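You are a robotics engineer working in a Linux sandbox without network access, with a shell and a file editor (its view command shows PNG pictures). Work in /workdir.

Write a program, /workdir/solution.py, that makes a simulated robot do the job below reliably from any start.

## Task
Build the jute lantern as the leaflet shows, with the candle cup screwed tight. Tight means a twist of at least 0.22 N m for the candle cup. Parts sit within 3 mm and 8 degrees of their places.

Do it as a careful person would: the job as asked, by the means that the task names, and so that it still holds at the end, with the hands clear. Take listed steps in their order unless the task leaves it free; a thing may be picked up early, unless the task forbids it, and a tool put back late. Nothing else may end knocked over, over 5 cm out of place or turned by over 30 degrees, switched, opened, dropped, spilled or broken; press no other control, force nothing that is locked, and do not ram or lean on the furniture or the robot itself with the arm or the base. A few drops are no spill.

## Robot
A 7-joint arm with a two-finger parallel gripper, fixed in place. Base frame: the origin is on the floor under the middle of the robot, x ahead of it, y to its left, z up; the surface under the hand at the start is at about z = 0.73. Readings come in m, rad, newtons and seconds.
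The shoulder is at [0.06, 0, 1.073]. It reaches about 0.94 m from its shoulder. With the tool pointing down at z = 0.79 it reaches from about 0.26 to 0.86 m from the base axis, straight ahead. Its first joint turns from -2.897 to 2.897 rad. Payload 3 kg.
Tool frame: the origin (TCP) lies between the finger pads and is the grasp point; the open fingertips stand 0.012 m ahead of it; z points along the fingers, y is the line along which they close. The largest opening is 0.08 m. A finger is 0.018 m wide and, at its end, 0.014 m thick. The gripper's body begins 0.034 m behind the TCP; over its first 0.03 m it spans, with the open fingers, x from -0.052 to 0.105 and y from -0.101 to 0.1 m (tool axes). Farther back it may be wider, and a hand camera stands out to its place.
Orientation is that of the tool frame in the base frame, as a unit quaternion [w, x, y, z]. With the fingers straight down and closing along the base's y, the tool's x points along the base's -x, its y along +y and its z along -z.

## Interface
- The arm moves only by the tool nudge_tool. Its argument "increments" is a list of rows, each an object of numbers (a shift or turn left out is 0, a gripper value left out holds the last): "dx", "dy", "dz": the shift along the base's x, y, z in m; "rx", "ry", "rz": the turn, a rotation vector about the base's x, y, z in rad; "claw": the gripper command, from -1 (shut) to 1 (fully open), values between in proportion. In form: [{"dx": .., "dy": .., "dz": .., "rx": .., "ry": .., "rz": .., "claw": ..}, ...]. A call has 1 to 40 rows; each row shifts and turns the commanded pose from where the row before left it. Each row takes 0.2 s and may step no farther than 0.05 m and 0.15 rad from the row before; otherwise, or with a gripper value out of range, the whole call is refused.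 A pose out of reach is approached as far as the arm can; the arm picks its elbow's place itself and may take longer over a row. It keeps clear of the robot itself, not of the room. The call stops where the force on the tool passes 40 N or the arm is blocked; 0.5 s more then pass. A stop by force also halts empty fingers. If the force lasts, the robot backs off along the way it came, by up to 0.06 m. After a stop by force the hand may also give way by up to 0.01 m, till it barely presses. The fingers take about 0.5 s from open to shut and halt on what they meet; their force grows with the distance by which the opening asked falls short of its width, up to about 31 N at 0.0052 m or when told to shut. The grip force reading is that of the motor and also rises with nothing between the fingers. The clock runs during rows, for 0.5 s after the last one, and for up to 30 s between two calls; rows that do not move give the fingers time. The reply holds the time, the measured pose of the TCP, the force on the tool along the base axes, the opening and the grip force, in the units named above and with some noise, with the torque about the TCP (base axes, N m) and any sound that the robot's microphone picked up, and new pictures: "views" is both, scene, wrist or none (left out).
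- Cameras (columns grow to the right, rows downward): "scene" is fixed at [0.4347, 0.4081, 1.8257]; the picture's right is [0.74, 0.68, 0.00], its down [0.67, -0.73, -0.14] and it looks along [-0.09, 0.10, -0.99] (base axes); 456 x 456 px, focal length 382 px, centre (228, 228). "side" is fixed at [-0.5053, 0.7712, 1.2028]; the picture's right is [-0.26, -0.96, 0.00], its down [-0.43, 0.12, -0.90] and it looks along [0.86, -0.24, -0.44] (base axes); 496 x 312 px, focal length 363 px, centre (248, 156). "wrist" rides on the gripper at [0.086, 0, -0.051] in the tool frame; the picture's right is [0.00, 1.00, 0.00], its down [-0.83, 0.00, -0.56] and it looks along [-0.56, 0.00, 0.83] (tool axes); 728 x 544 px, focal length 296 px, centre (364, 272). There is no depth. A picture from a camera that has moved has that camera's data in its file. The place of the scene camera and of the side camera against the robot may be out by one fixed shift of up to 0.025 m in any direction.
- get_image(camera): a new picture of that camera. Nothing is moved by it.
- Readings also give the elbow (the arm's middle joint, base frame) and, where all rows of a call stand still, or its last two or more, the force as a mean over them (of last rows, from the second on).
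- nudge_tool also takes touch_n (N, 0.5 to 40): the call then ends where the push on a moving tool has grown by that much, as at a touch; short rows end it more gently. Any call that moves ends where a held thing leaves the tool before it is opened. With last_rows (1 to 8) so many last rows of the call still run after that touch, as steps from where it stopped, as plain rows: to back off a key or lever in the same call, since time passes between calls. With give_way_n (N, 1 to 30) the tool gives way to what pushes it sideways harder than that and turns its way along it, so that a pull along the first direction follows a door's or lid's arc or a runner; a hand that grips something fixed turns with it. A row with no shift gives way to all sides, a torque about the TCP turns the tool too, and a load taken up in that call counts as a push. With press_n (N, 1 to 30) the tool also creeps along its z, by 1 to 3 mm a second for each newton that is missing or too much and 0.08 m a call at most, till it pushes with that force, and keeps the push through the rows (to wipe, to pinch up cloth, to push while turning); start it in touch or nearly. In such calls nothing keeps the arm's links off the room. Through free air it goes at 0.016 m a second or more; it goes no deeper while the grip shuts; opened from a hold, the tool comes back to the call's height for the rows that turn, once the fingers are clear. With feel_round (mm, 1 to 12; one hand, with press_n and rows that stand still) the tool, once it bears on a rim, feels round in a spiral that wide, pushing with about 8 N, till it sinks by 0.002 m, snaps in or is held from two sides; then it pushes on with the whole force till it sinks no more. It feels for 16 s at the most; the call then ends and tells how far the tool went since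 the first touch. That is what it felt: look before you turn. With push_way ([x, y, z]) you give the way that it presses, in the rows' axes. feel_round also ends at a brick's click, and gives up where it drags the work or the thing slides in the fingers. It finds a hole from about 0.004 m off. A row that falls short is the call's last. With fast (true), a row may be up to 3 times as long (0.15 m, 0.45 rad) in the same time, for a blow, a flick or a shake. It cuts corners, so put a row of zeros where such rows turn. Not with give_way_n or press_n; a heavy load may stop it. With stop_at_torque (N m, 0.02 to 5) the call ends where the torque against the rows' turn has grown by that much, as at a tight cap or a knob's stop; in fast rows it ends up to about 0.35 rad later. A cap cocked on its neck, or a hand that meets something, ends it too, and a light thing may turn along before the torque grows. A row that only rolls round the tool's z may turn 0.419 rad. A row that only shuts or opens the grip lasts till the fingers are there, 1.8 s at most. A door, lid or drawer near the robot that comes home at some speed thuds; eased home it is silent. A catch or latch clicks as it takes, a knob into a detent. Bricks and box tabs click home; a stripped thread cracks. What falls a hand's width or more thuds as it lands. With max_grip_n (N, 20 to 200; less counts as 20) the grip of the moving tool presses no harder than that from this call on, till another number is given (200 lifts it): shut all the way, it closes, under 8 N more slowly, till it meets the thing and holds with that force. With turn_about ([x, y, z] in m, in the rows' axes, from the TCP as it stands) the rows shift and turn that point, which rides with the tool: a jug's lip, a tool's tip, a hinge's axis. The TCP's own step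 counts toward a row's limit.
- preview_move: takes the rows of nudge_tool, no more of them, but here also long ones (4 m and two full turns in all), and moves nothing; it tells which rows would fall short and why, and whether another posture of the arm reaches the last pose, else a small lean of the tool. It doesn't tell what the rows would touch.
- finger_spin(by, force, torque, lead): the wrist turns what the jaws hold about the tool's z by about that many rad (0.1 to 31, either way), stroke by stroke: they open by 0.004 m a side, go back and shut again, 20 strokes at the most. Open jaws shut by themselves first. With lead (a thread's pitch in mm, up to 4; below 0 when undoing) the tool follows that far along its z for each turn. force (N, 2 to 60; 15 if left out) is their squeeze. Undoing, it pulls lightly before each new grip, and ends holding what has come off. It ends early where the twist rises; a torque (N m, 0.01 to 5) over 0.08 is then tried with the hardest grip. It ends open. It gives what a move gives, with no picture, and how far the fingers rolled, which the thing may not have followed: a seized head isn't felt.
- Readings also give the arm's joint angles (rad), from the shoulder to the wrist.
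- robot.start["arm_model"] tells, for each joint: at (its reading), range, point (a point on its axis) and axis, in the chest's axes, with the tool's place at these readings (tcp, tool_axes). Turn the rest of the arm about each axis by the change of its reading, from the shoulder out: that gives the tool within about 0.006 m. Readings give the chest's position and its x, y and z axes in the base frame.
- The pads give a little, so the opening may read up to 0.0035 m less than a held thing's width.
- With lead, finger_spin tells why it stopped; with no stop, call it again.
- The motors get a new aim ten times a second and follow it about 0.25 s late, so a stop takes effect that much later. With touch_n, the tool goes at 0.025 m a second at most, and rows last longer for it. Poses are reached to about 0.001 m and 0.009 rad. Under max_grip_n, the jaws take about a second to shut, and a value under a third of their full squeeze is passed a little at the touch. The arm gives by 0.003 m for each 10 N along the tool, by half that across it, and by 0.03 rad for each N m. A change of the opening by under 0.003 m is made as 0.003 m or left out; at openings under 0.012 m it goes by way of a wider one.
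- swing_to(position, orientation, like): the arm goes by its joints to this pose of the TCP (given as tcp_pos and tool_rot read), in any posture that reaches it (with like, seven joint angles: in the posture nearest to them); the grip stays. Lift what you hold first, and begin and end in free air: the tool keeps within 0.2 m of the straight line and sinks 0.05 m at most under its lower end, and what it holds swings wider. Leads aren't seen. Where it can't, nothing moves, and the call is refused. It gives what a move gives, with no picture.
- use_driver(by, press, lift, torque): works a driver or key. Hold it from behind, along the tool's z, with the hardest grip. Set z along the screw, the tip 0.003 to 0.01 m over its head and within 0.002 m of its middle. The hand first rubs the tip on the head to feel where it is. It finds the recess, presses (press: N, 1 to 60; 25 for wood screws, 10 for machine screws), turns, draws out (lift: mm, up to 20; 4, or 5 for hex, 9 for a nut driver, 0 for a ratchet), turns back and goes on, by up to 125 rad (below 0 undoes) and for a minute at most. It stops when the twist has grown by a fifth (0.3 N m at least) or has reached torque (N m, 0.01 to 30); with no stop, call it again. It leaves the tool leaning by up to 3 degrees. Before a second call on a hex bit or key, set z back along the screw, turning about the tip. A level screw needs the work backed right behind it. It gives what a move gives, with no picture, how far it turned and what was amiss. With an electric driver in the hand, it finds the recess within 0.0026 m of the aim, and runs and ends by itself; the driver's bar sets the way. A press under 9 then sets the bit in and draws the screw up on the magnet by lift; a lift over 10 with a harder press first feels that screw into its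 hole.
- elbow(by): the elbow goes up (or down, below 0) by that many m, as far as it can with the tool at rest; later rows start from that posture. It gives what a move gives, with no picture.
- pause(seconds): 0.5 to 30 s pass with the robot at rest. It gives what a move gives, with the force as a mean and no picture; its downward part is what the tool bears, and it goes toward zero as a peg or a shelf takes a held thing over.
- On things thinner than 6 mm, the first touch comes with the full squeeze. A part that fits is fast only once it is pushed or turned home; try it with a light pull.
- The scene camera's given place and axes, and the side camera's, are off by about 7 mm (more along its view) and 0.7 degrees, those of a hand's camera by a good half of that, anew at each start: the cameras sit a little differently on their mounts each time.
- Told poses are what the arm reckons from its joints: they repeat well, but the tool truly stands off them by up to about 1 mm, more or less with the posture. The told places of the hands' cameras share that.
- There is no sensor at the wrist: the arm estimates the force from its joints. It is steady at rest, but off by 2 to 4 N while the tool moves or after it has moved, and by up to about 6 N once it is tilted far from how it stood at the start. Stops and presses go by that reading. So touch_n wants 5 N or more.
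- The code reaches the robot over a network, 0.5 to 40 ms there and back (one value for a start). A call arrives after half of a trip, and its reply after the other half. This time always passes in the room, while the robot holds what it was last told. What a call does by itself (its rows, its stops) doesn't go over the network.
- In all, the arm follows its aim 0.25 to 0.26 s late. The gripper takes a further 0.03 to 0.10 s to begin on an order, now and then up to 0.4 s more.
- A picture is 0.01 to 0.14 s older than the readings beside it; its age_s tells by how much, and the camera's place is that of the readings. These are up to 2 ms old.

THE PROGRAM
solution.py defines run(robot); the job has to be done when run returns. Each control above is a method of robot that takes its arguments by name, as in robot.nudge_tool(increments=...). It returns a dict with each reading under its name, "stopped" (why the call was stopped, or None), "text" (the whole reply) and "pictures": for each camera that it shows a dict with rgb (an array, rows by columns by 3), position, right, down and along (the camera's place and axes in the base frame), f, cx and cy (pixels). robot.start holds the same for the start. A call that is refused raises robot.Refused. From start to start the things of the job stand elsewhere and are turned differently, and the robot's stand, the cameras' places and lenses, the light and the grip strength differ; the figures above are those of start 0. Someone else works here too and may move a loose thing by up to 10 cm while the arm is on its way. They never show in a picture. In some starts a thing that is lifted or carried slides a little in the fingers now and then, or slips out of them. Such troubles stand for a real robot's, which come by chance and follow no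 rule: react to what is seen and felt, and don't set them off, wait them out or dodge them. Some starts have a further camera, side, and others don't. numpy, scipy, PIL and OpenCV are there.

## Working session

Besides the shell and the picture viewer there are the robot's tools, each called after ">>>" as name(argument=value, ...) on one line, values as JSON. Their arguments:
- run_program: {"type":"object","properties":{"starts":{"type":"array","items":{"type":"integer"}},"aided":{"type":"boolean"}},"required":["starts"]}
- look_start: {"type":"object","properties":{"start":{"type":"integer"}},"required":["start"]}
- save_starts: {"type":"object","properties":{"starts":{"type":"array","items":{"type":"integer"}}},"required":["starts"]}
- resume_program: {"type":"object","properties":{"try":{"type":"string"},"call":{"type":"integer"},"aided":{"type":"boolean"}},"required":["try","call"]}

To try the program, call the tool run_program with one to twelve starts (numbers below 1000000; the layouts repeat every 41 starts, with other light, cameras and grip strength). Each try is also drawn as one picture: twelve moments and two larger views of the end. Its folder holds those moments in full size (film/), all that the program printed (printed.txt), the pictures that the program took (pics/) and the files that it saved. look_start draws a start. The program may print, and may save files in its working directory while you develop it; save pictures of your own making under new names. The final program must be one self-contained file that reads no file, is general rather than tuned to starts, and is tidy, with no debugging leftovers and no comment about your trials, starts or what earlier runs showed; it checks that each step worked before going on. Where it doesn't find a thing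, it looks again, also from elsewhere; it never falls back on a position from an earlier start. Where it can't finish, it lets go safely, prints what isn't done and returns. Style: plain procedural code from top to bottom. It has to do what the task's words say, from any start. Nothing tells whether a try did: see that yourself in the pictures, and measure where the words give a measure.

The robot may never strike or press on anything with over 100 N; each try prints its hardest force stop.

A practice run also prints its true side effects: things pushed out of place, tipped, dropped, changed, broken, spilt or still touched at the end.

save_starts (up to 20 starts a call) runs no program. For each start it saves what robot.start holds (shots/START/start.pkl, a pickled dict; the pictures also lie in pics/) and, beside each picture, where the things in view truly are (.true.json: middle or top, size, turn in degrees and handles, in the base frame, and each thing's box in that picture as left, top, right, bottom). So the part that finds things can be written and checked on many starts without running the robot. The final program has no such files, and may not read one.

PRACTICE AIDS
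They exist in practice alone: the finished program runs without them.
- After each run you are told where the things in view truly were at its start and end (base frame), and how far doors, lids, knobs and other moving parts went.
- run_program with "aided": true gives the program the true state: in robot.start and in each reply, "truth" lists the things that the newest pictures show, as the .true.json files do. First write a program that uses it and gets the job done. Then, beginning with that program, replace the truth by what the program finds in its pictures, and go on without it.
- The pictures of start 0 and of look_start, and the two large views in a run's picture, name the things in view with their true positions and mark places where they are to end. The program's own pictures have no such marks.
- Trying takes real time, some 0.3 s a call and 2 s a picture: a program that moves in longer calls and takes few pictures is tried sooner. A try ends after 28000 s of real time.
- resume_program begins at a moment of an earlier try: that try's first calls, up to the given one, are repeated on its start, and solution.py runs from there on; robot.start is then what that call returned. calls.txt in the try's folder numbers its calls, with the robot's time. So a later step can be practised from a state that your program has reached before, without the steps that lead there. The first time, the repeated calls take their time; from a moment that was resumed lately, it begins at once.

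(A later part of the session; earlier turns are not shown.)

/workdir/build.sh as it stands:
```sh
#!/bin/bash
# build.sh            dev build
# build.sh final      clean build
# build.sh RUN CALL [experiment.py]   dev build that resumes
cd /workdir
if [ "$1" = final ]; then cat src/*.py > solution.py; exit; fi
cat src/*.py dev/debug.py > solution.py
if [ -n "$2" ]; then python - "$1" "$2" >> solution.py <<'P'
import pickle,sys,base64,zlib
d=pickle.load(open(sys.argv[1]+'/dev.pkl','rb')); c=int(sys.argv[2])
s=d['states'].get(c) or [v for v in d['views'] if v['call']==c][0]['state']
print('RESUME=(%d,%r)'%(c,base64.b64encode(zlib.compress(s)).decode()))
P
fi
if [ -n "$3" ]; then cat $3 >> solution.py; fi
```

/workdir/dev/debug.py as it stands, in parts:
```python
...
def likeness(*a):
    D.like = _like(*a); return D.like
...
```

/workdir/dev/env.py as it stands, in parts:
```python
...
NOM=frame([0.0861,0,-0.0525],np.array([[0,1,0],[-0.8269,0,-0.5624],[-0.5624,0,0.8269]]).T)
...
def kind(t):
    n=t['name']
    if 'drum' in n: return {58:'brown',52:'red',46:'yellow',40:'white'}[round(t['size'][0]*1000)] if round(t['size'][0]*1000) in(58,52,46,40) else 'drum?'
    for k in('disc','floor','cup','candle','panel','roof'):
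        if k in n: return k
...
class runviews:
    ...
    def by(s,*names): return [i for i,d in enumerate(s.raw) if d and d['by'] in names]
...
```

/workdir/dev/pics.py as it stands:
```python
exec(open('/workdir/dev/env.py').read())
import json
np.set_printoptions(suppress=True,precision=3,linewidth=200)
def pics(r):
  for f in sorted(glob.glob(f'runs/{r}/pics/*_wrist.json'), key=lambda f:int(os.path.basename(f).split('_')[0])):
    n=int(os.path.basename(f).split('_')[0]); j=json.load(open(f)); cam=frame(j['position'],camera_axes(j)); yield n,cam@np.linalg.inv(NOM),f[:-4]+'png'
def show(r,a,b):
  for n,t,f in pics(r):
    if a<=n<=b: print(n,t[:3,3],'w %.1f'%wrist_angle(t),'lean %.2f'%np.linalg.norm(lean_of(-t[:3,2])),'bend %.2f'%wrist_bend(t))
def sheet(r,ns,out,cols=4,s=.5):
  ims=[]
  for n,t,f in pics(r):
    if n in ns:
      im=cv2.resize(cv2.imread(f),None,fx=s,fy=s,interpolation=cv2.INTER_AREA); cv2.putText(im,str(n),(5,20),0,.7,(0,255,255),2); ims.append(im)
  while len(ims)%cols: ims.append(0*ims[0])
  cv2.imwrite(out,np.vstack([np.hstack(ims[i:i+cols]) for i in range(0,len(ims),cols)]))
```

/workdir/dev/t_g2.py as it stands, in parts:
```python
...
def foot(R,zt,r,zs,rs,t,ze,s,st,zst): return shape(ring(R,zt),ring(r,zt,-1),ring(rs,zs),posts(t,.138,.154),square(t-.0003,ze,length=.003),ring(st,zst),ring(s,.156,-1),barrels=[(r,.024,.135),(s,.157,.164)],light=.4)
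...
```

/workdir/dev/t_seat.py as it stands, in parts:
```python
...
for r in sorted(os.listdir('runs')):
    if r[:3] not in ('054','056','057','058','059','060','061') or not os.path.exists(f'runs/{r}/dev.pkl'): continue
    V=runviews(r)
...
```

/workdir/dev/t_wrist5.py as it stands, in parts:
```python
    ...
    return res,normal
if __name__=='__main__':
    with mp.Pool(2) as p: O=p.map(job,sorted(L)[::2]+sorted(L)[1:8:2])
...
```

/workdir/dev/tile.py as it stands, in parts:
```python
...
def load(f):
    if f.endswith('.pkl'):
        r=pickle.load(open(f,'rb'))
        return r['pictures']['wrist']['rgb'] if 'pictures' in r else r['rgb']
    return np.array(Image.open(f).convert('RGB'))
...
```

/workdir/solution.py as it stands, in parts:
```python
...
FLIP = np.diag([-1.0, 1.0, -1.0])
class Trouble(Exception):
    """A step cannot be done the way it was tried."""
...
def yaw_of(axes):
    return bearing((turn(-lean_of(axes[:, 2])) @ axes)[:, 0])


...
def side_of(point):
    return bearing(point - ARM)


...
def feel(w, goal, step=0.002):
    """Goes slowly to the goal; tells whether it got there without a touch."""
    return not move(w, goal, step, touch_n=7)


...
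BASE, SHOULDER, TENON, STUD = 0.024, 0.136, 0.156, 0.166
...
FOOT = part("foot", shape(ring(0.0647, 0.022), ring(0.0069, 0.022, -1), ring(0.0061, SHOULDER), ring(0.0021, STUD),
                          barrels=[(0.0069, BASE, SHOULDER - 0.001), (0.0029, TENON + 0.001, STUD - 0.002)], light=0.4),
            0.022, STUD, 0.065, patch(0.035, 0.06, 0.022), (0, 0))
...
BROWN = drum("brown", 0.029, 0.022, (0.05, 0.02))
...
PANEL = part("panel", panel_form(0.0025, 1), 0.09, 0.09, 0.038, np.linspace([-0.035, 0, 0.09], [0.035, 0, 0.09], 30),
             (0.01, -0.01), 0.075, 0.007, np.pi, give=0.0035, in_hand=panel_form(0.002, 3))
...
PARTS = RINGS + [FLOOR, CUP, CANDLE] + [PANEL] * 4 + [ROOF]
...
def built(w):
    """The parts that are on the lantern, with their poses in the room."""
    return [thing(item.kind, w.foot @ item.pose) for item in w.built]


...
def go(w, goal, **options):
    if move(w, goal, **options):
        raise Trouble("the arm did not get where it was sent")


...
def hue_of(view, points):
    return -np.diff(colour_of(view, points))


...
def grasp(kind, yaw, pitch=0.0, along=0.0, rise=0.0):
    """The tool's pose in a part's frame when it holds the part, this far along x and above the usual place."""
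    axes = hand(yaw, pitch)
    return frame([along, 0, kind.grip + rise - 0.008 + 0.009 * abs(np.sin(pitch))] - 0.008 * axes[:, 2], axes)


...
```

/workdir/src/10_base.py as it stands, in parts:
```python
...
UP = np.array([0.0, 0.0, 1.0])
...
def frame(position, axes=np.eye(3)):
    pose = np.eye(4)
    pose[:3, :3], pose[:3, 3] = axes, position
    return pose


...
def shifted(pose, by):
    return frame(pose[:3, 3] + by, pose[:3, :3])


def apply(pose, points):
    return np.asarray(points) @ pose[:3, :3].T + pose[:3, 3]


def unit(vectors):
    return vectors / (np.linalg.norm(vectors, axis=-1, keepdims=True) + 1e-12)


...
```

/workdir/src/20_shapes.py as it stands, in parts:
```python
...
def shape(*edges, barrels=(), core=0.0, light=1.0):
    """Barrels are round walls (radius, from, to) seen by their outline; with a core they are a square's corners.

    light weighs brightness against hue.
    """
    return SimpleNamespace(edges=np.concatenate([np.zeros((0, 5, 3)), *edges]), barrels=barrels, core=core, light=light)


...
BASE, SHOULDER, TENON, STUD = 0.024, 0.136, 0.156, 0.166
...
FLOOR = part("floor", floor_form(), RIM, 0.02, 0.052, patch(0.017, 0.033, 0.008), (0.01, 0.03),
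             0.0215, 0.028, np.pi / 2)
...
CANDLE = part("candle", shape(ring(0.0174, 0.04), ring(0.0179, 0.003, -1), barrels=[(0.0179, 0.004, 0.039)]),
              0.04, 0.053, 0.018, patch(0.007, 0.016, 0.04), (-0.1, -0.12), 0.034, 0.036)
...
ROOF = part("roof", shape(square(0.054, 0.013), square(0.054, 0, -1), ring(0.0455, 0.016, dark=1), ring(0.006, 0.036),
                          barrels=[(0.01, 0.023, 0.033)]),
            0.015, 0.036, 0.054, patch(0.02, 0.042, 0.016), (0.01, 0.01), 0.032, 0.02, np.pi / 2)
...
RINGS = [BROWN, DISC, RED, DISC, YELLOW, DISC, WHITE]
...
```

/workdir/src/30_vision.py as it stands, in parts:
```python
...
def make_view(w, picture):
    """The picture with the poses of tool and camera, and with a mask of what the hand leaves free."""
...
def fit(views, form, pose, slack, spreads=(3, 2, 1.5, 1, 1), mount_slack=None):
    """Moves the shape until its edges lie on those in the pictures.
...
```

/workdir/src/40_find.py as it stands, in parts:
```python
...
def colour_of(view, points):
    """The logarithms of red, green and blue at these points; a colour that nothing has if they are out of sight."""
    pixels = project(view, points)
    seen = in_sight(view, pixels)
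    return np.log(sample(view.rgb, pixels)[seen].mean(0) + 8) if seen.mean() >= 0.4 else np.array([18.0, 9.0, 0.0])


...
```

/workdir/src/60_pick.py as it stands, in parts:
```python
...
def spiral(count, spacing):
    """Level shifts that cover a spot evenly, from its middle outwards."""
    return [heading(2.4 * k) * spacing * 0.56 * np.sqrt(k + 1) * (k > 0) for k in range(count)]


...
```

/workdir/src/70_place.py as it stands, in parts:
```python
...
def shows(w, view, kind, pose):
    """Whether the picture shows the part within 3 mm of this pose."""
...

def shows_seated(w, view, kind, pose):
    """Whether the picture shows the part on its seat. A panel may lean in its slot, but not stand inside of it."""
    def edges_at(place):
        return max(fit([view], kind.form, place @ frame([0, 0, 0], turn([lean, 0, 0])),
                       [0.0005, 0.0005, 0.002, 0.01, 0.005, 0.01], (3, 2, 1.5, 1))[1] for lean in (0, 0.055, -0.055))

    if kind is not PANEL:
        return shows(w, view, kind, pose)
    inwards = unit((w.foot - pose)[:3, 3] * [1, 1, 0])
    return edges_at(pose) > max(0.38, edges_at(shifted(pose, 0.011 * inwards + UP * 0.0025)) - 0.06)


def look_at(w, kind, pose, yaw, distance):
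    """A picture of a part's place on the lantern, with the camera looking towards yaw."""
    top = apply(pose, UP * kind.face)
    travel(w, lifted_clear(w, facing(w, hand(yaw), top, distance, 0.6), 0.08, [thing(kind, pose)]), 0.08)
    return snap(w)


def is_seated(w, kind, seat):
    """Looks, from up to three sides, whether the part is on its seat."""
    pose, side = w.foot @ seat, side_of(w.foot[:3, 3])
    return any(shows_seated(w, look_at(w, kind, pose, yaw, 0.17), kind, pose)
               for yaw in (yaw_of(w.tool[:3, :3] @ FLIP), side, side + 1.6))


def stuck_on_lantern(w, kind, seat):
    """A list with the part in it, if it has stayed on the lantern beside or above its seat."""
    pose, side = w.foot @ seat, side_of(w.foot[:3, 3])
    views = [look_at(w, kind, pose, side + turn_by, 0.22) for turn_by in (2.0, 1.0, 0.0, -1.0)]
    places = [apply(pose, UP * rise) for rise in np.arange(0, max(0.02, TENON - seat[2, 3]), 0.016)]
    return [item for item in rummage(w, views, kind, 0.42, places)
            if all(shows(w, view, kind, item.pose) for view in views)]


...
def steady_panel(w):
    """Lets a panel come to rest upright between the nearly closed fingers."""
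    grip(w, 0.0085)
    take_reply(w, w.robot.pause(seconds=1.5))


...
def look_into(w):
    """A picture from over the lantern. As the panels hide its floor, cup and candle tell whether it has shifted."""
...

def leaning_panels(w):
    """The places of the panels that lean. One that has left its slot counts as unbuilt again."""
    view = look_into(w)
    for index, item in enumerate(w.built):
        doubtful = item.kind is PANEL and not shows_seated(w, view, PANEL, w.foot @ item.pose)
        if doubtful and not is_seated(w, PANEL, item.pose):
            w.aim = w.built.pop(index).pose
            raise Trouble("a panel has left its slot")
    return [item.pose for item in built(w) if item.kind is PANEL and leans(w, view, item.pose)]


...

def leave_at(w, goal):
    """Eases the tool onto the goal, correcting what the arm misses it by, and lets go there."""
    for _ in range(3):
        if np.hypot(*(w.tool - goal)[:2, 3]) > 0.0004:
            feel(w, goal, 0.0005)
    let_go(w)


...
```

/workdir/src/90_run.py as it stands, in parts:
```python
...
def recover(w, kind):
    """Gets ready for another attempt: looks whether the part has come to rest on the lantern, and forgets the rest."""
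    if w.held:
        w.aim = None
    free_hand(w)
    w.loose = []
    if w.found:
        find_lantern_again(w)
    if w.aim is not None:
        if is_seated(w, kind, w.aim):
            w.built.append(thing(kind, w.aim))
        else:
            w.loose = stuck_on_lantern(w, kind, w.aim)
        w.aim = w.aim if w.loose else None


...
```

View /tmp/a.png

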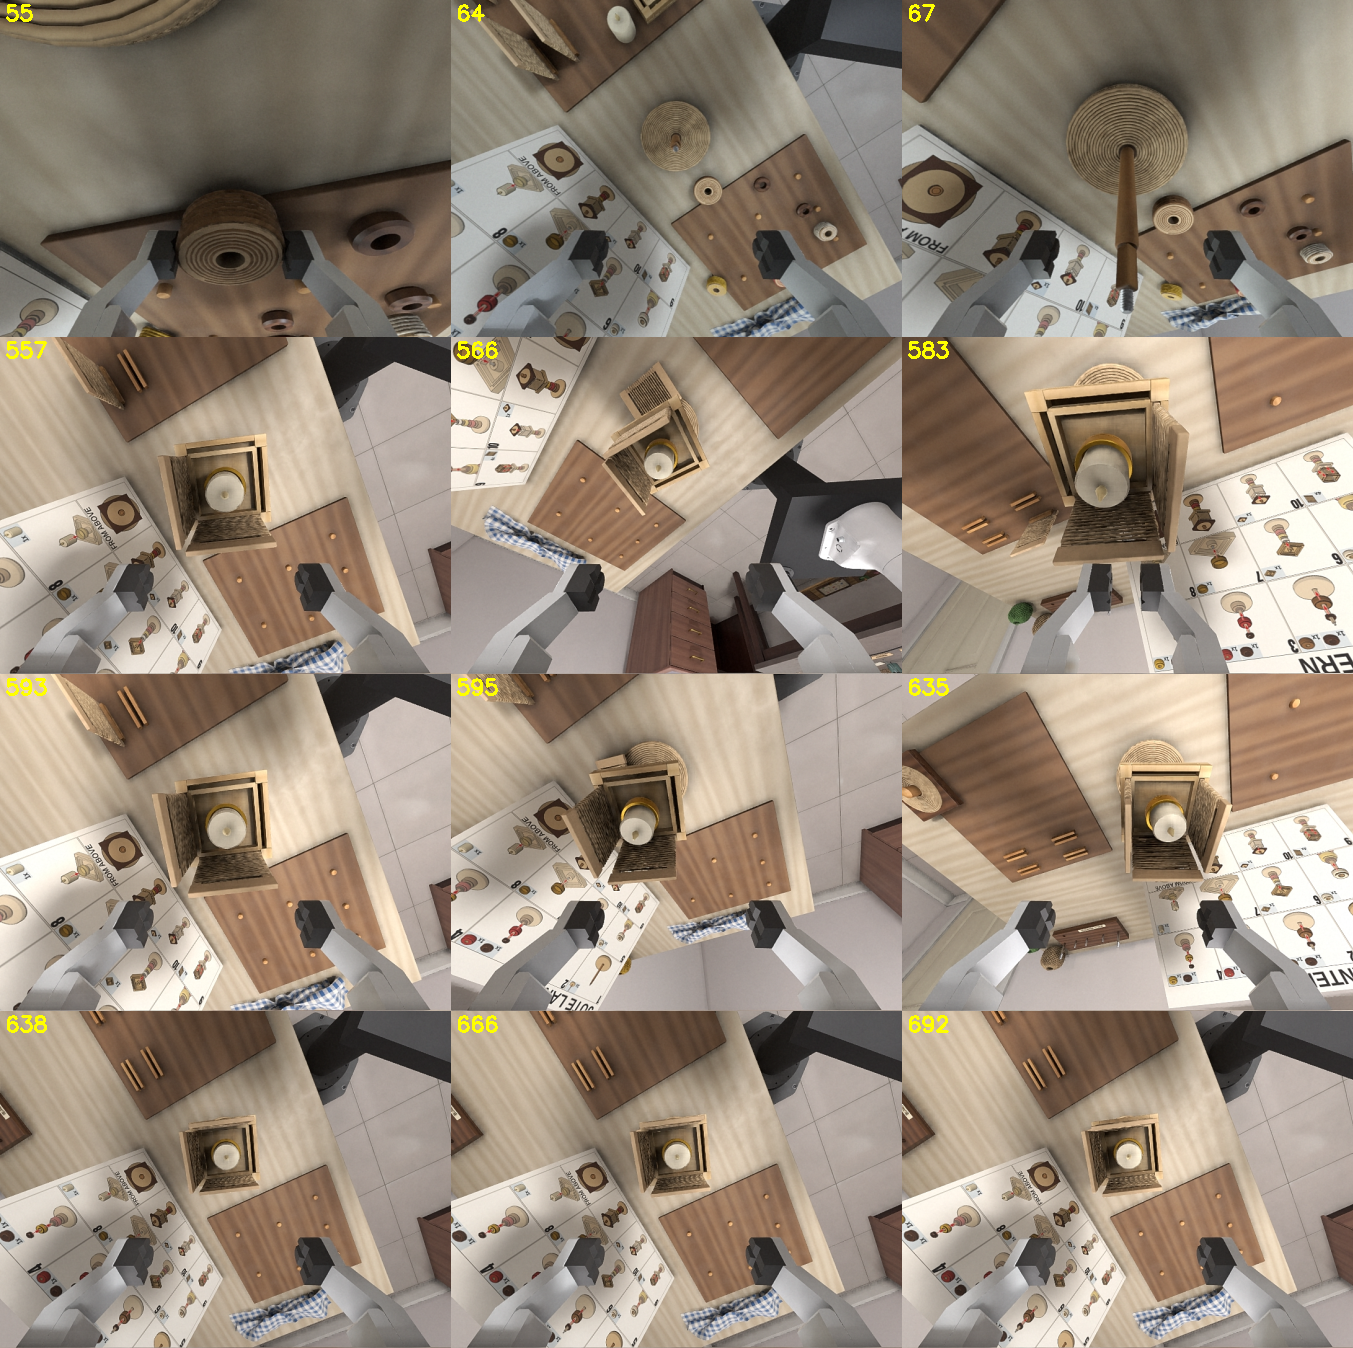

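```bash
cd /workdir && cat > dev/t_rod.py <<'E'
exec(open('/workdir/dev/pics.py').read())
import multiprocessing as mp
def gaps(view, kind, pose):
    top = apply(pose, UP * kind.height)
    front = unit((view.camera[:3, 3] - top) * [1, 1, 0])
    there = colour_of(view, top + 0.007 * front - np.linspace(0.45 * UP, 0.85 * UP, 9) * kind.height)
    beside = colour_of(view, top + np.outer([-0.013, -0.012, -0.011, 0.011, 0.012, 0.013], np.cross(UP, front)))
    rod = colour_of(view, top + np.linspace(0.002 * UP, 0.008 * UP, 9))
    return [np.linalg.norm(np.diff(there-o)) for o in (beside,rod)]+[abs(np.mean(there-o)) for o in (beside,rod)]
def dev(r):
    V=runviews(r); out=[]; other=[]
    for i in V.by('look_at'):
        w=V.w(i); n=len(w.built)
        if w.aim is None: continue
        if n<7:
            v=V[i]; p=w.foot@w.aim; out.append((1,n,*gaps(v,RINGS[n],p),r))
            if n<6: out.append((0,n+1,*gaps(v,RINGS[n+1],p@frame(UP*RINGS[n].height)),r))
        if n in (6,8,13):
            v=V[i]; k,z={6:(FLOOR,SHOULDER),8:(CANDLE,TENON+.0115),13:(ROOF,SHOULDER+.0875)}[n]; p=w.foot@frame(UP*z)
            f,e=fit([v],k.form,p,[.001,.001,.002,.01,.01,.03*bool(k.period)],(4,3,2,1.5,1)); other.append('%s %.2f/%.1f%s'%(k.name,e,likeness(w,v,k,f),'!'*int(shows(w,v,k,p))))
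    print(r,*other); return out
def fin(r):
    out=[]; P=list(pics(r)); c=P[5][1][:2,3]; n=0
    for (_,t0,_),(k,t,f) in zip(P[8:],P[9:]):
        if n<7 and np.hypot(*(t[:2,3]-c))<.03 and np.hypot(*(t0[:2,3]-c))<.03 and k>45:
            j=json.load(open(f[:-3]+'json')); j['rgb']=cv2.imread(f)[:,:,::-1]; j.setdefault('f',j.get('fx'))
            v=make_view(SimpleNamespace(tool=t,width=.08,mount=NOM,told_mount=NOM),j); K=RINGS[n]
            p=frame(v.camera[:3,3]+v.tool[:3,:3]@np.array([-np.sin(.6),0,np.cos(.6)])*.17-UP*K.height)
            form=shape(K.form.edges,barrels=list(K.form.barrels)+[(.0069,K.height+.002,K.height+.015)]*3*(n<6))
            p,e=max((fit([v],form,shifted(p,s),[.002,.002,.001,0,0,0],(4,3,2,1.5,1)) for s in spiral(7,.002)),key=lambda e:e[1])
            out.append((1,n,*gaps(v,K,p),r+':%d'%k))
            if n<6: out.append((0,n+1,*gaps(v,RINGS[n+1],p@frame(UP*K.height)),r+':%d'%k))
            n+=1
    return out
def job(r):
    try: return (dev if os.path.exists(f'runs/{r}/dev.pkl') else fin)(r)
    except Exception as e: print(r,repr(e)); return []
if __name__=='__main__':
    rs=[os.path.basename(d) for g in ('066','081','086','084','085','088') for d in sorted(glob.glob(f'runs/{g}_*'))]
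    with mp.Pool(2) as p: R=sum(p.map(job,rs,1),[])
    pickle.dump(R,open('/tmp/rod.pkl','wb'))
    for pos in (1,0):
        for n in range(7):
            X=sorted([(r[3]-r[2],r[6][9:]) for r in R if r[:2]==(pos,n)],reverse=not pos)
            if X: print(pos,n,len(X),'med %.2f'%np.median([x[0] for x in X]),' '.join('%.2f(%s)'%x for x in X[:5]))
E
time OMP_NUM_THREADS=1 timeout 120 python3 dev/t_rod.py; python3 -c "
exec(open('dev/pics.py').read()); show('088_start339',395,520)" | cut -c1-62 | awk '{printf "%s | ", $0} NR%2==0{print ""}' | sed 's/  */ /g; s/lean/l/g; s/bend/b/g'; grep -v nudge runs/088_start339/calls.txt | tr '\n' ';'; grep -h "grip to" runs/0[5-8]*/log.txt | awk '{print $7}' | sort -n | uniq -c | head; grep -h "take" runs/08[16]*/log.txt | grep -oE "width [0-9]\.[0-9]" | sort | uniq -c | tr '\n' ' '
```

```text
066_start128 floor 0.09/0.0 candle 0.25/0.0 roof 0.24/1.0
066_start93 floor 0.07/0.1 candle 0.19/0.0 roof 0.18/1.0
081_start29 floor 0.08/0.0 candle 0.22/0.0 roof 0.22/0.9
081_start30 floor 0.10/0.0 candle 0.27/0.0 roof 0.25/0.9
081_start70 floor 0.07/0.1 candle 0.23/0.0 roof 0.18/1.0
066_start51 floor 0.08/0.1 candle 0.19/0.0 roof 0.10/1.0
066_start6 floor 0.09/0.4 floor 0.11/0.3 floor 0.07/0.3 floor 0.08/0.1 floor 0.10/0.3 floor 0.10/0.3 floor 0.10/0.8 floor 0.09/0.2 candle 0.25/0.0 roof 0.21/1.0
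081_start32 floor 0.10/0.1
086_start206 floor 0.09/0.1 candle 0.25/0.0 roof 0.20/1.0
1 0 32 med 0.21 -0.28(39:97) -0.28(333:112) -0.27(219:72) -0.26(224:72) -0.26(35:75)
1 1 32 med 0.17 -0.29(224:103) -0.23(333:144) -0.17(36:103) -0.11(222:104) 0.06(212:126)
1 2 32 med 0.14 -0.28(333:173) 0.07(32) 0.09(212:158) 0.10(6) 0.12(155:169)
1 3 32 med 0.17 -0.17(333:175) 0.04(51) 0.04(6) 0.06(34:192) 0.08(93)
1 4 39 med 0.08 -0.28(29) -0.27(333:179) -0.26(29) -0.24(29) -0.23(29)
1 5 32 med 0.11 -0.19(333:190) -0.11(219:218) 0.02(331:260) 0.03(212:248) 0.04(222:222)
1 6 39 med 0.36 -0.38(6) -0.37(6) -0.36(6) -0.34(6) -0.31(6)
0 1 32 med -0.23 -0.16(206) -0.18(209:72) -0.19(207:77) -0.20(339:73) -0.20(221:72)
0 2 32 med -0.26 -0.21(209:103) -0.21(331:142) -0.23(212:126) -0.23(207:108) -0.24(206)
0 3 32 med -0.20 -0.07(209:143) -0.14(331:172) -0.15(34:164) -0.15(214:134) -0.16(51)
0 4 32 med -0.39 -0.34(333:175) -0.36(209:172) -0.36(6) -0.37(34:192) -0.38(29)
0 5 39 med -0.13 -0.05(209:201) -0.07(32) -0.07(93) -0.08(207:199) -0.08(70)
0 6 32 med -0.37 -0.31(38:224) -0.31(29) -0.32(6) -0.33(207:227) -0.33(206)
395 [0.466 0.22 0.906] w 0.9 l 0.01 b 0.59 | 397 [0.466 0.22 0.906] w 0.7 l 0.01 b 0.58 | 
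399 [0.466 0.22 0.906] w 0.6 l 0.01 b 0.58 | 402 [0.466 0.22 0.906] w 0.5 l 0.00 b 0.59 | 
404 [0.466 0.221 0.906] w 0.3 l 0.00 b 0.59 | 406 [0.467 0.22 0.906] w 0.2 l 0.00 b 0.58 | 
410 [0.465 0.207 1.001] w 0.2 l 0.01 b 0.85 | 413 [ 0.512 -0.1 0.855] w -0.6 l 0.34 b -0.08 | 
417 [ 0.477 -0.103 0.826] w -0.3 l 0.40 b -0.25 | 422 [ 0.48 -0.102 0.773] w -0.3 l 0.35 b -0.30 | 
456 [0.474 0.251 1.027] w -0.0 l 0.35 b 1.27 | 459 [ 0.503 -0.145 1.026] w -0.1 l 0.35 b 1.26 | 
462 [ 0.449 -0.008 1.026] w 1.5 l 0.35 b 0.66 | 465 [0.457 0.502 1.026] w -0.0 l 0.35 b 1.45 | 
468 [0.427 0.592 1.027] w 1.6 l 0.35 b 0.77 | 472 [ 0.513 -0.1 0.854] w -0.6 l 0.34 b -0.07 | 
474 [ 0.479 -0.1 0.828] w -0.6 l 0.33 b -0.18 | 479 [ 0.48 -0.1 0.771] w -0.6 l 0.35 b -0.37 | 
484 [0.484 0.273 0.973] w -0.1 l 0.35 b 0.44 | 486 [0.465 0.217 0.973] w -0.0 l 0.35 b 0.44 | 
494 [0.462 0.208 1.029] w -0.0 l 0.00 b 0.93 | 500 [ 0.52 -0.083 0.915] w 1.0 l 0.01 b 0.63 | 
502 [ 0.523 -0.133 0.863] w 1.1 l 0.02 b 0.52 | 507 [ 0.523 -0.133 0.813] w 1.1 l 0.00 b 0.38 | 
512 [0.423 0.278 1.046] w 1.4 l 0.01 b 0.98 | 514 [0.48 0.261 1.046] w 1.5 l 0.01 b 0.99 | 
291 529.5 s finger_spin;293 560.0 s finger_spin;295 590.8 s finger_spin;297 621.9 s finger_spin;380 727.5 s elbow;384 736.9 s elbow;388 742.1 s elbow;392 746.9 s elbow;402 772.5 s swing_to;444 862.4 s swing_to;467 902.6 s pause;494 945.6 s pause;521 992.2 s pause;548 1035.5 s pause;      4 0.0
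      4 width 5.1       6 width 5.4       6 width 5.8 
real	0m18.290s
user	0m31.854s
sys	0m1.025s
```

```bash
cd /workdir && python3 - <<'E'
exec(open('dev/pics.py').read())
R=pickle.load(open('/tmp/rod.pkl','rb'))
bad=[r for r in R if r[0]==1 and r[3]-r[2]<.05 and '333' not in r[6]]
for r in bad: print(r[1],np.round(r[2:6],2),r[6])
T=[]
for r in bad:
    if ':' in r[6]:
        d,k=r[6].split(':'); im=cv2.imread(glob.glob(f'runs/{d}/pics/%03d_wrist.png'%int(k))[0])[172:372,264:464].copy()
        cv2.putText(im,r[6][9:]+' n%d'%r[1],(3,15),0,.5,(0,255,255),1); cv2.circle(im,(100,100),2,(0,255,0),-1); T.append(im)
while len(T)%6: T.append(0*T[0])
cv2.imwrite('/tmp/a.png',np.vstack([np.hstack(T[i:i+6]) for i in range(0,len(T),6)]))
for wt in (0,.15,.3):
  for pos in (1,0): print(wt,pos,[np.round(np.percentile([r[3]-r[2]+wt*(r[5]-r[4]) for r in R if r[:2]==(pos,n) and (r[3]-r[2]>-.1 or not pos)],[0,50] if pos else [100,50]),2).tolist() for n in range(1-pos,7)])
E
```

```text
3 [0.16 0.2  0.01 0.2 ] 066_start51
3 [0.16 0.2  0.08 0.21] 066_start6
6 [0.43 0.07 1.02 0.31] 066_start6
6 [0.31 0.03 0.46 0.07] 066_start6
6 [0.41 0.05 0.91 0.16] 066_start6
6 [0.42 0.08 0.81 0.12] 066_start6
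6 [0.39 0.01 1.05 0.02] 066_start6
6 [0.32 0.01 0.75 0.31] 066_start6
6 [0.29 0.05 0.52 0.26] 066_start6
4 [0.3  0.02 0.92 0.16] 081_start29
4 [0.23 0.04 0.29 0.01] 081_start29
4 [0.29 0.03 0.77 0.23] 081_start29
4 [0.26 0.02 0.61 0.16] 081_start29
4 [0.22 0.01 0.69 0.15] 081_start29
4 [0.26 0.03 0.55 0.02] 081_start29
4 [0.2  0.   0.27 0.12] 081_start29
5 [0.17 0.21 0.17 0.19] 081_start30
4 [0.13 0.16 0.34 0.62] 081_start70
5 [0.15 0.19 0.06 0.28] 081_start70
0 [0.29 0.04 0.73 0.17] 084_start155:72
4 [0.08 0.13 0.08 0.45] 084_start34:224
0 [0.31 0.04 0.83 0.34] 084_start35:75
0 [0.26 0.03 0.76 0.3 ] 084_start36:72
1 [0.28 0.11 0.59 0.39] 084_start36:103
0 [0.3  0.02 0.88 0.23] 084_start39:97
0 [0.28 0.03 0.63 0.17] 084_start40:73
0 [0.23 0.01 0.8  0.33] 085_start206:72
4 [0.15 0.18 0.26 0.64] 085_start207:199
0 [0.26 0.03 0.67 0.22] 085_start212:95
4 [0.09 0.14 0.14 0.47] 085_start212:220
5 [0.14 0.17 0.2  0.24] 085_start212:248
0 [0.27 0.02 0.69 0.2 ] 085_start217:75
0 [0.3  0.03 0.8  0.16] 085_start219:72
5 [0.13 0.02 0.68 0.27] 085_start219:218
6 [0.1  0.14 0.1  0.37] 085_start219:222
0 [0.28 0.04 0.65 0.15] 085_start222:72
1 [0.22 0.12 0.59 0.41] 085_start222:104
5 [0.15 0.19 0.11 0.18] 085_start222:222
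0 [0.27 0.01 0.77 0.13] 085_start224:72
1 [0.31 0.02 0.72 0.21] 085_start224:103
0 [0.24 0.03 0.7  0.26] 088_start331:72
4 [0.13 0.16 0.16 0.58] 088_start331:231
5 [0.16 0.18 0.28 0.24] 088_start331:260
0 [0.24 0.03 0.74 0.31] 088_start339:73
4 [0.08 0.13 0.2  0.54] 088_start339:197
0 1 [[0.2, 0.23], [0.06, 0.18], [0.07, 0.14], [0.04, 0.17], [0.03, 0.09], [0.02, 0.11], [0.05, 0.36]]
0 0 [[-0.16, -0.23], [-0.21, -0.26], [-0.07, -0.2], [-0.34, -0.39], [-0.05, -0.13], [-0.31, -0.37]]
0.15 1 [[0.23, 0.27], [0.04, 0.15], [0.1, 0.18], [0.05, 0.16], [0.08, 0.15], [0.02, 0.12], [0.09, 0.48]]
0.15 0 [[-0.21, -0.29], [-0.26, -0.34], [-0.1, -0.27], [-0.37, -0.53], [-0.11, -0.22], [-0.38, -0.51]]
0.3 1 [[0.24, 0.32], [0.02, 0.13], [0.14, 0.22], [0.02, 0.15], [0.11, 0.23], [0.01, 0.12], [0.13, 0.59]]
0.3 0 [[-0.25, -0.35], [-0.29, -0.43], [-0.13, -0.31], [-0.41, -0.66], [-0.17, -0.29], [-0.41, -0.66]]
```

View /tmp/a.png

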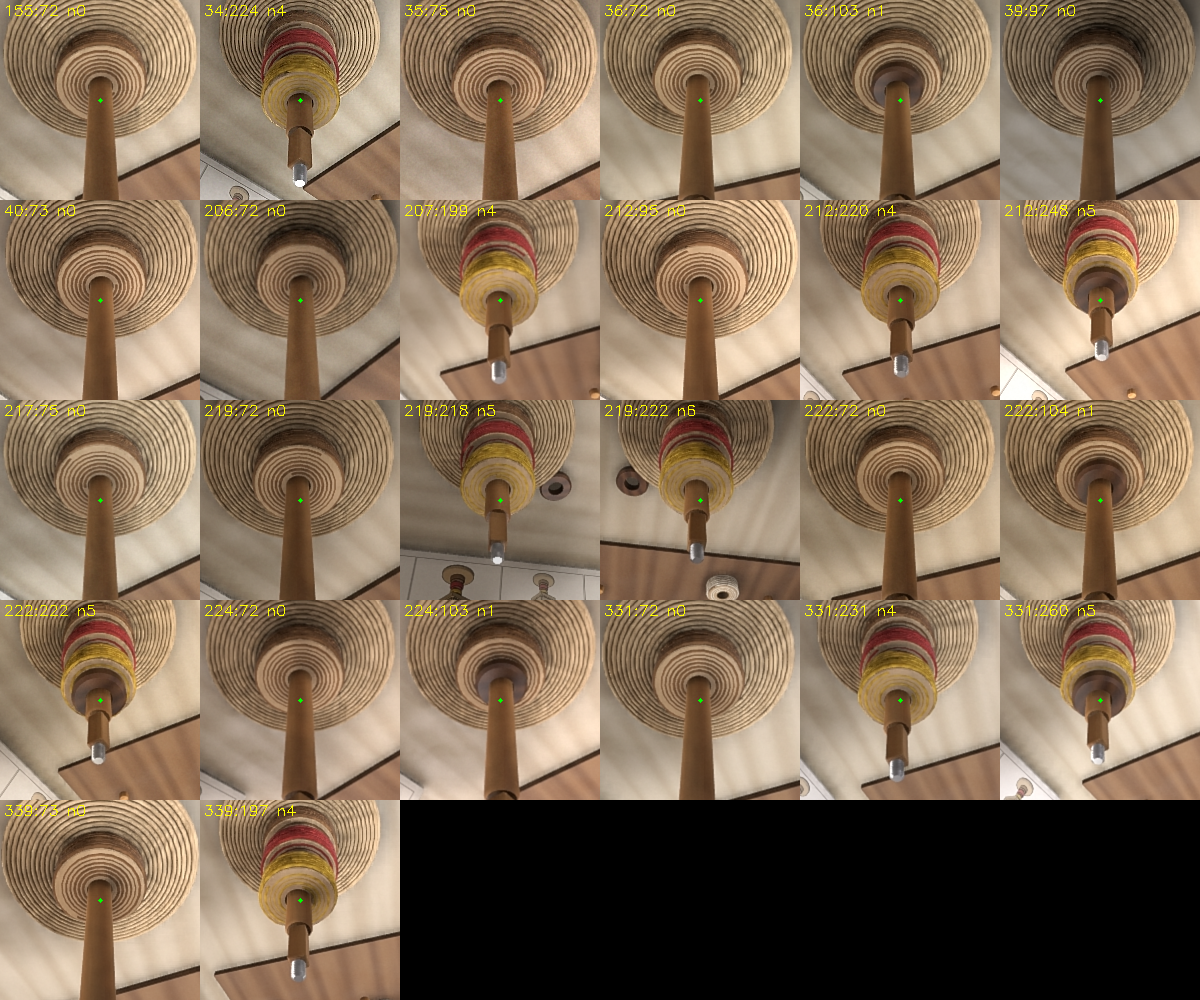

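```bash
cd /workdir && python3 - <<'E'
p='src/70_place.py'; s=open(p).read()
def rep(a,b):
    global s
    assert s.count(a)==1,a
    s=s.replace(a,b)
rep('''def shows_seated(w, view, kind, pose):''','''def hides_rod(view, kind, pose):
    """Whether the rod is hidden where a drum or disc should be round it. A winding below can mimic their edges."""
    top = apply(pose, UP * kind.height)
    front = unit((view.camera[:3, 3] - top) * [1, 1, 0])
    there = hue_of(view, top + 0.007 * front - np.linspace(0.45 * UP, 0.85 * UP, 9) * kind.height)
    aside = hue_of(view, top + np.outer([-0.013, -0.012, -0.011, 0.011, 0.012, 0.013], np.cross(UP, front)))
    rod = hue_of(view, top + np.linspace(0.002 * UP, 0.008 * UP, 9))
    return np.linalg.norm(there - rod) > 0.6 * np.linalg.norm(there - aside)


def shows_seated(w, view, kind, pose):''')
rep('''        return shows(w, view, kind, pose)
    inwards''','''        return shows(w, view, kind, pose) and (all(kind is not other for other in RINGS) or hides_rod(view, kind, pose))
    inwards''')
rep(s[s.index('def is_seated'):s.index('def stuck_on_lantern')],'''def is_seated(w, kind, seat, needed=1):
    """Looks, from up to three sides, whether as many pictures as needed show the part on its seat."""
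    pose, side = w.foot @ seat, side_of(w.foot[:3, 3])
    for yaw in yaw_of(w.tool[:3, :3] @ FLIP), side, side + 1.6:
        if needed and shows_seated(w, look_at(w, kind, pose, yaw, 0.17), kind, pose):
            needed -= 1
    return not needed


''')
rep(s[s.index('def leaning_panels'):s.index('def leave_at')],'''def miss_panel(w, item):
    """Counts a panel that is not in its slot as unbuilt again."""
    w.aim, w.built = item.pose, [other for other in w.built if other is not item]
    raise Trouble("a panel is missing from its slot")


def leaning_panels(w):
    """Checks from above that the panels are in their slots, and gives those that lean."""
    view, panels = look_into(w), [item for item in w.built if item.kind is PANEL]
    for item in panels:
        if not shows_seated(w, view, PANEL, w.foot @ item.pose) and not is_seated(w, PANEL, item.pose):
            miss_panel(w, item)
    return [item for item in panels if leans(w, view, w.foot @ item.pose)]


def touch_panel(w, seat, pinch):
    """Brings the panel on this seat upright between the fingers. With a pinch, it tells whether there is one."""
    goal = shifted(min((w.foot @ seat @ grasp(PANEL, yaw) for yaw in (0, np.pi)), key=strain), UP * 0.012)
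    travel(w, shifted(goal, UP * 0.025), 0.026)
    there = True
    if feel(w, goal):
        there = not pinch or grip(w, 0.0) > 0.0012
        steady_panel(w)
        grip(w, 0.016)
    go(w, shifted(goal, UP * 0.03), step=0.005)
    return there


def right_panels(w):
    """Brings each panel that leans upright, and looks again. One that still seems to lean is also felt for."""
    for pinch in False, True, True:
        leaning = leaning_panels(w)
        if not leaning:
            return
        for item in leaning:
            if not touch_panel(w, item.pose, pinch):
                miss_panel(w, item)


''')
open(p,'w').write(s)
p='src/90_run.py'; s=open(p).read()
rep('if is_seated(w, kind, w.aim):','if is_seated(w, kind, w.aim, 2) and (kind is not PANEL or touch_panel(w, w.aim, True)):')
open(p,'w').write(s)
E
./build.sh final; python3 -m py_compile solution.py; awk 'length>120' solution.py; python3 -m pyflakes solution.py 2>&1 | head -3
cat > dev/t_rod2.py <<'E'
exec(open('/workdir/dev/pics.py').read())
R=pickle.load(open('/tmp/rod.pkl','rb'))
print('neg ratio',np.sort([r[3]/r[2] for r in R if r[0]==0])[-6:],'pos',np.sort([r[3]/r[2] for r in R if r[0]==1 and r[3]-r[2]>-.1])[:5])
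for r in ('066_start128','066_start51','066_start93','081_start30','081_start32','081_start70','086_start206'):
    V=runviews(r); o=''
    for i in V.by('look_at'):
        w=V.w(i); n=len(w.built)
        if w.aim is not None and n<15: o+=str(int(shows_seated(w,V[i],PARTS[n],w.foot@w.aim)))
    print(r,o)
for k,t,f in pics('088_start333'):
    if k==67:
        j=json.load(open(f[:-3]+'json')); j['rgb']=cv2.imread(f)[:,:,::-1]
        v=make_view(SimpleNamespace(tool=t,width=.08,mount=NOM,told_mount=NOM),j)
        p,e=max((fit([v],FOOT.form,frame(np.array([.385,.413,.73])+s),[.005,.005,.005,0,0,0],(12,8,5,3,2,1.5,1)) for s in spiral(9,.006)),key=lambda e:e[1])
        print('333 bare foot',round(e,2),hides_rod(v,BROWN,p@frame(UP*BASE)))
# control flow with stubs
w=V.w(len(V)-1); w.built=w.built[:14]; w.held=None; w.tool=V[len(V)-1].tool; top=V[V.by('look_down')[-1]]
travel=go=steady_panel=free_hand=find_lantern_again=lambda *a,**k:None; feel=lambda *a:True; look_down=look_at=lambda *a:top
right_panels(w); print('upright',len(w.built))
leans=lambda *a:True; grip=lambda w,o:.004; right_panels(w); print('felt',len(w.built))
grip=lambda w,o:0.
try: right_panels(w)
except Trouble as e: print(e,len(w.built))
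grip=lambda w,o:.004; recover(w,PANEL); print(len(w.built),w.aim)
E
time python3 dev/t_rod2.py; md5sum solution.py
```

```text
python3.13: No module named pyflakes
neg ratio [0.536 0.542 0.593 0.623 0.653 0.708] pos [1.141 1.176 1.204 1.232 1.237]
066_start128 111111111111111
066_start51 111111111111111
066_start93 111111111111111
081_start30 1111111111111111111
081_start32 1111111
081_start70 11111111111111111
086_start206 11111111111111111
333 bare foot 0.47 False
upright 14
felt 14
a panel is missing from its slot 13
14 None
ba54048a81efb55370e961c388c1b301  solution.py
real	0m7.740s
user	0m7.315s
sys	0m0.464s
```

```bash
cd /workdir && sed -i 's/np.linalg.norm(there - rod) > 0.6 \*/np.linalg.norm(there - rod) > 0.8 */' src/70_place.py && ./build.sh final && python3 -m py_compile solution.py && grep -n "there - rod" solution.py && md5sum solution.py && cp -r src src_old11
```

```text
1261:    return np.linalg.norm(there - rod) > 0.8 * np.linalg.norm(there - aside)
d7dd6aefa799e9c73d890c09f22d251e  solution.py
```

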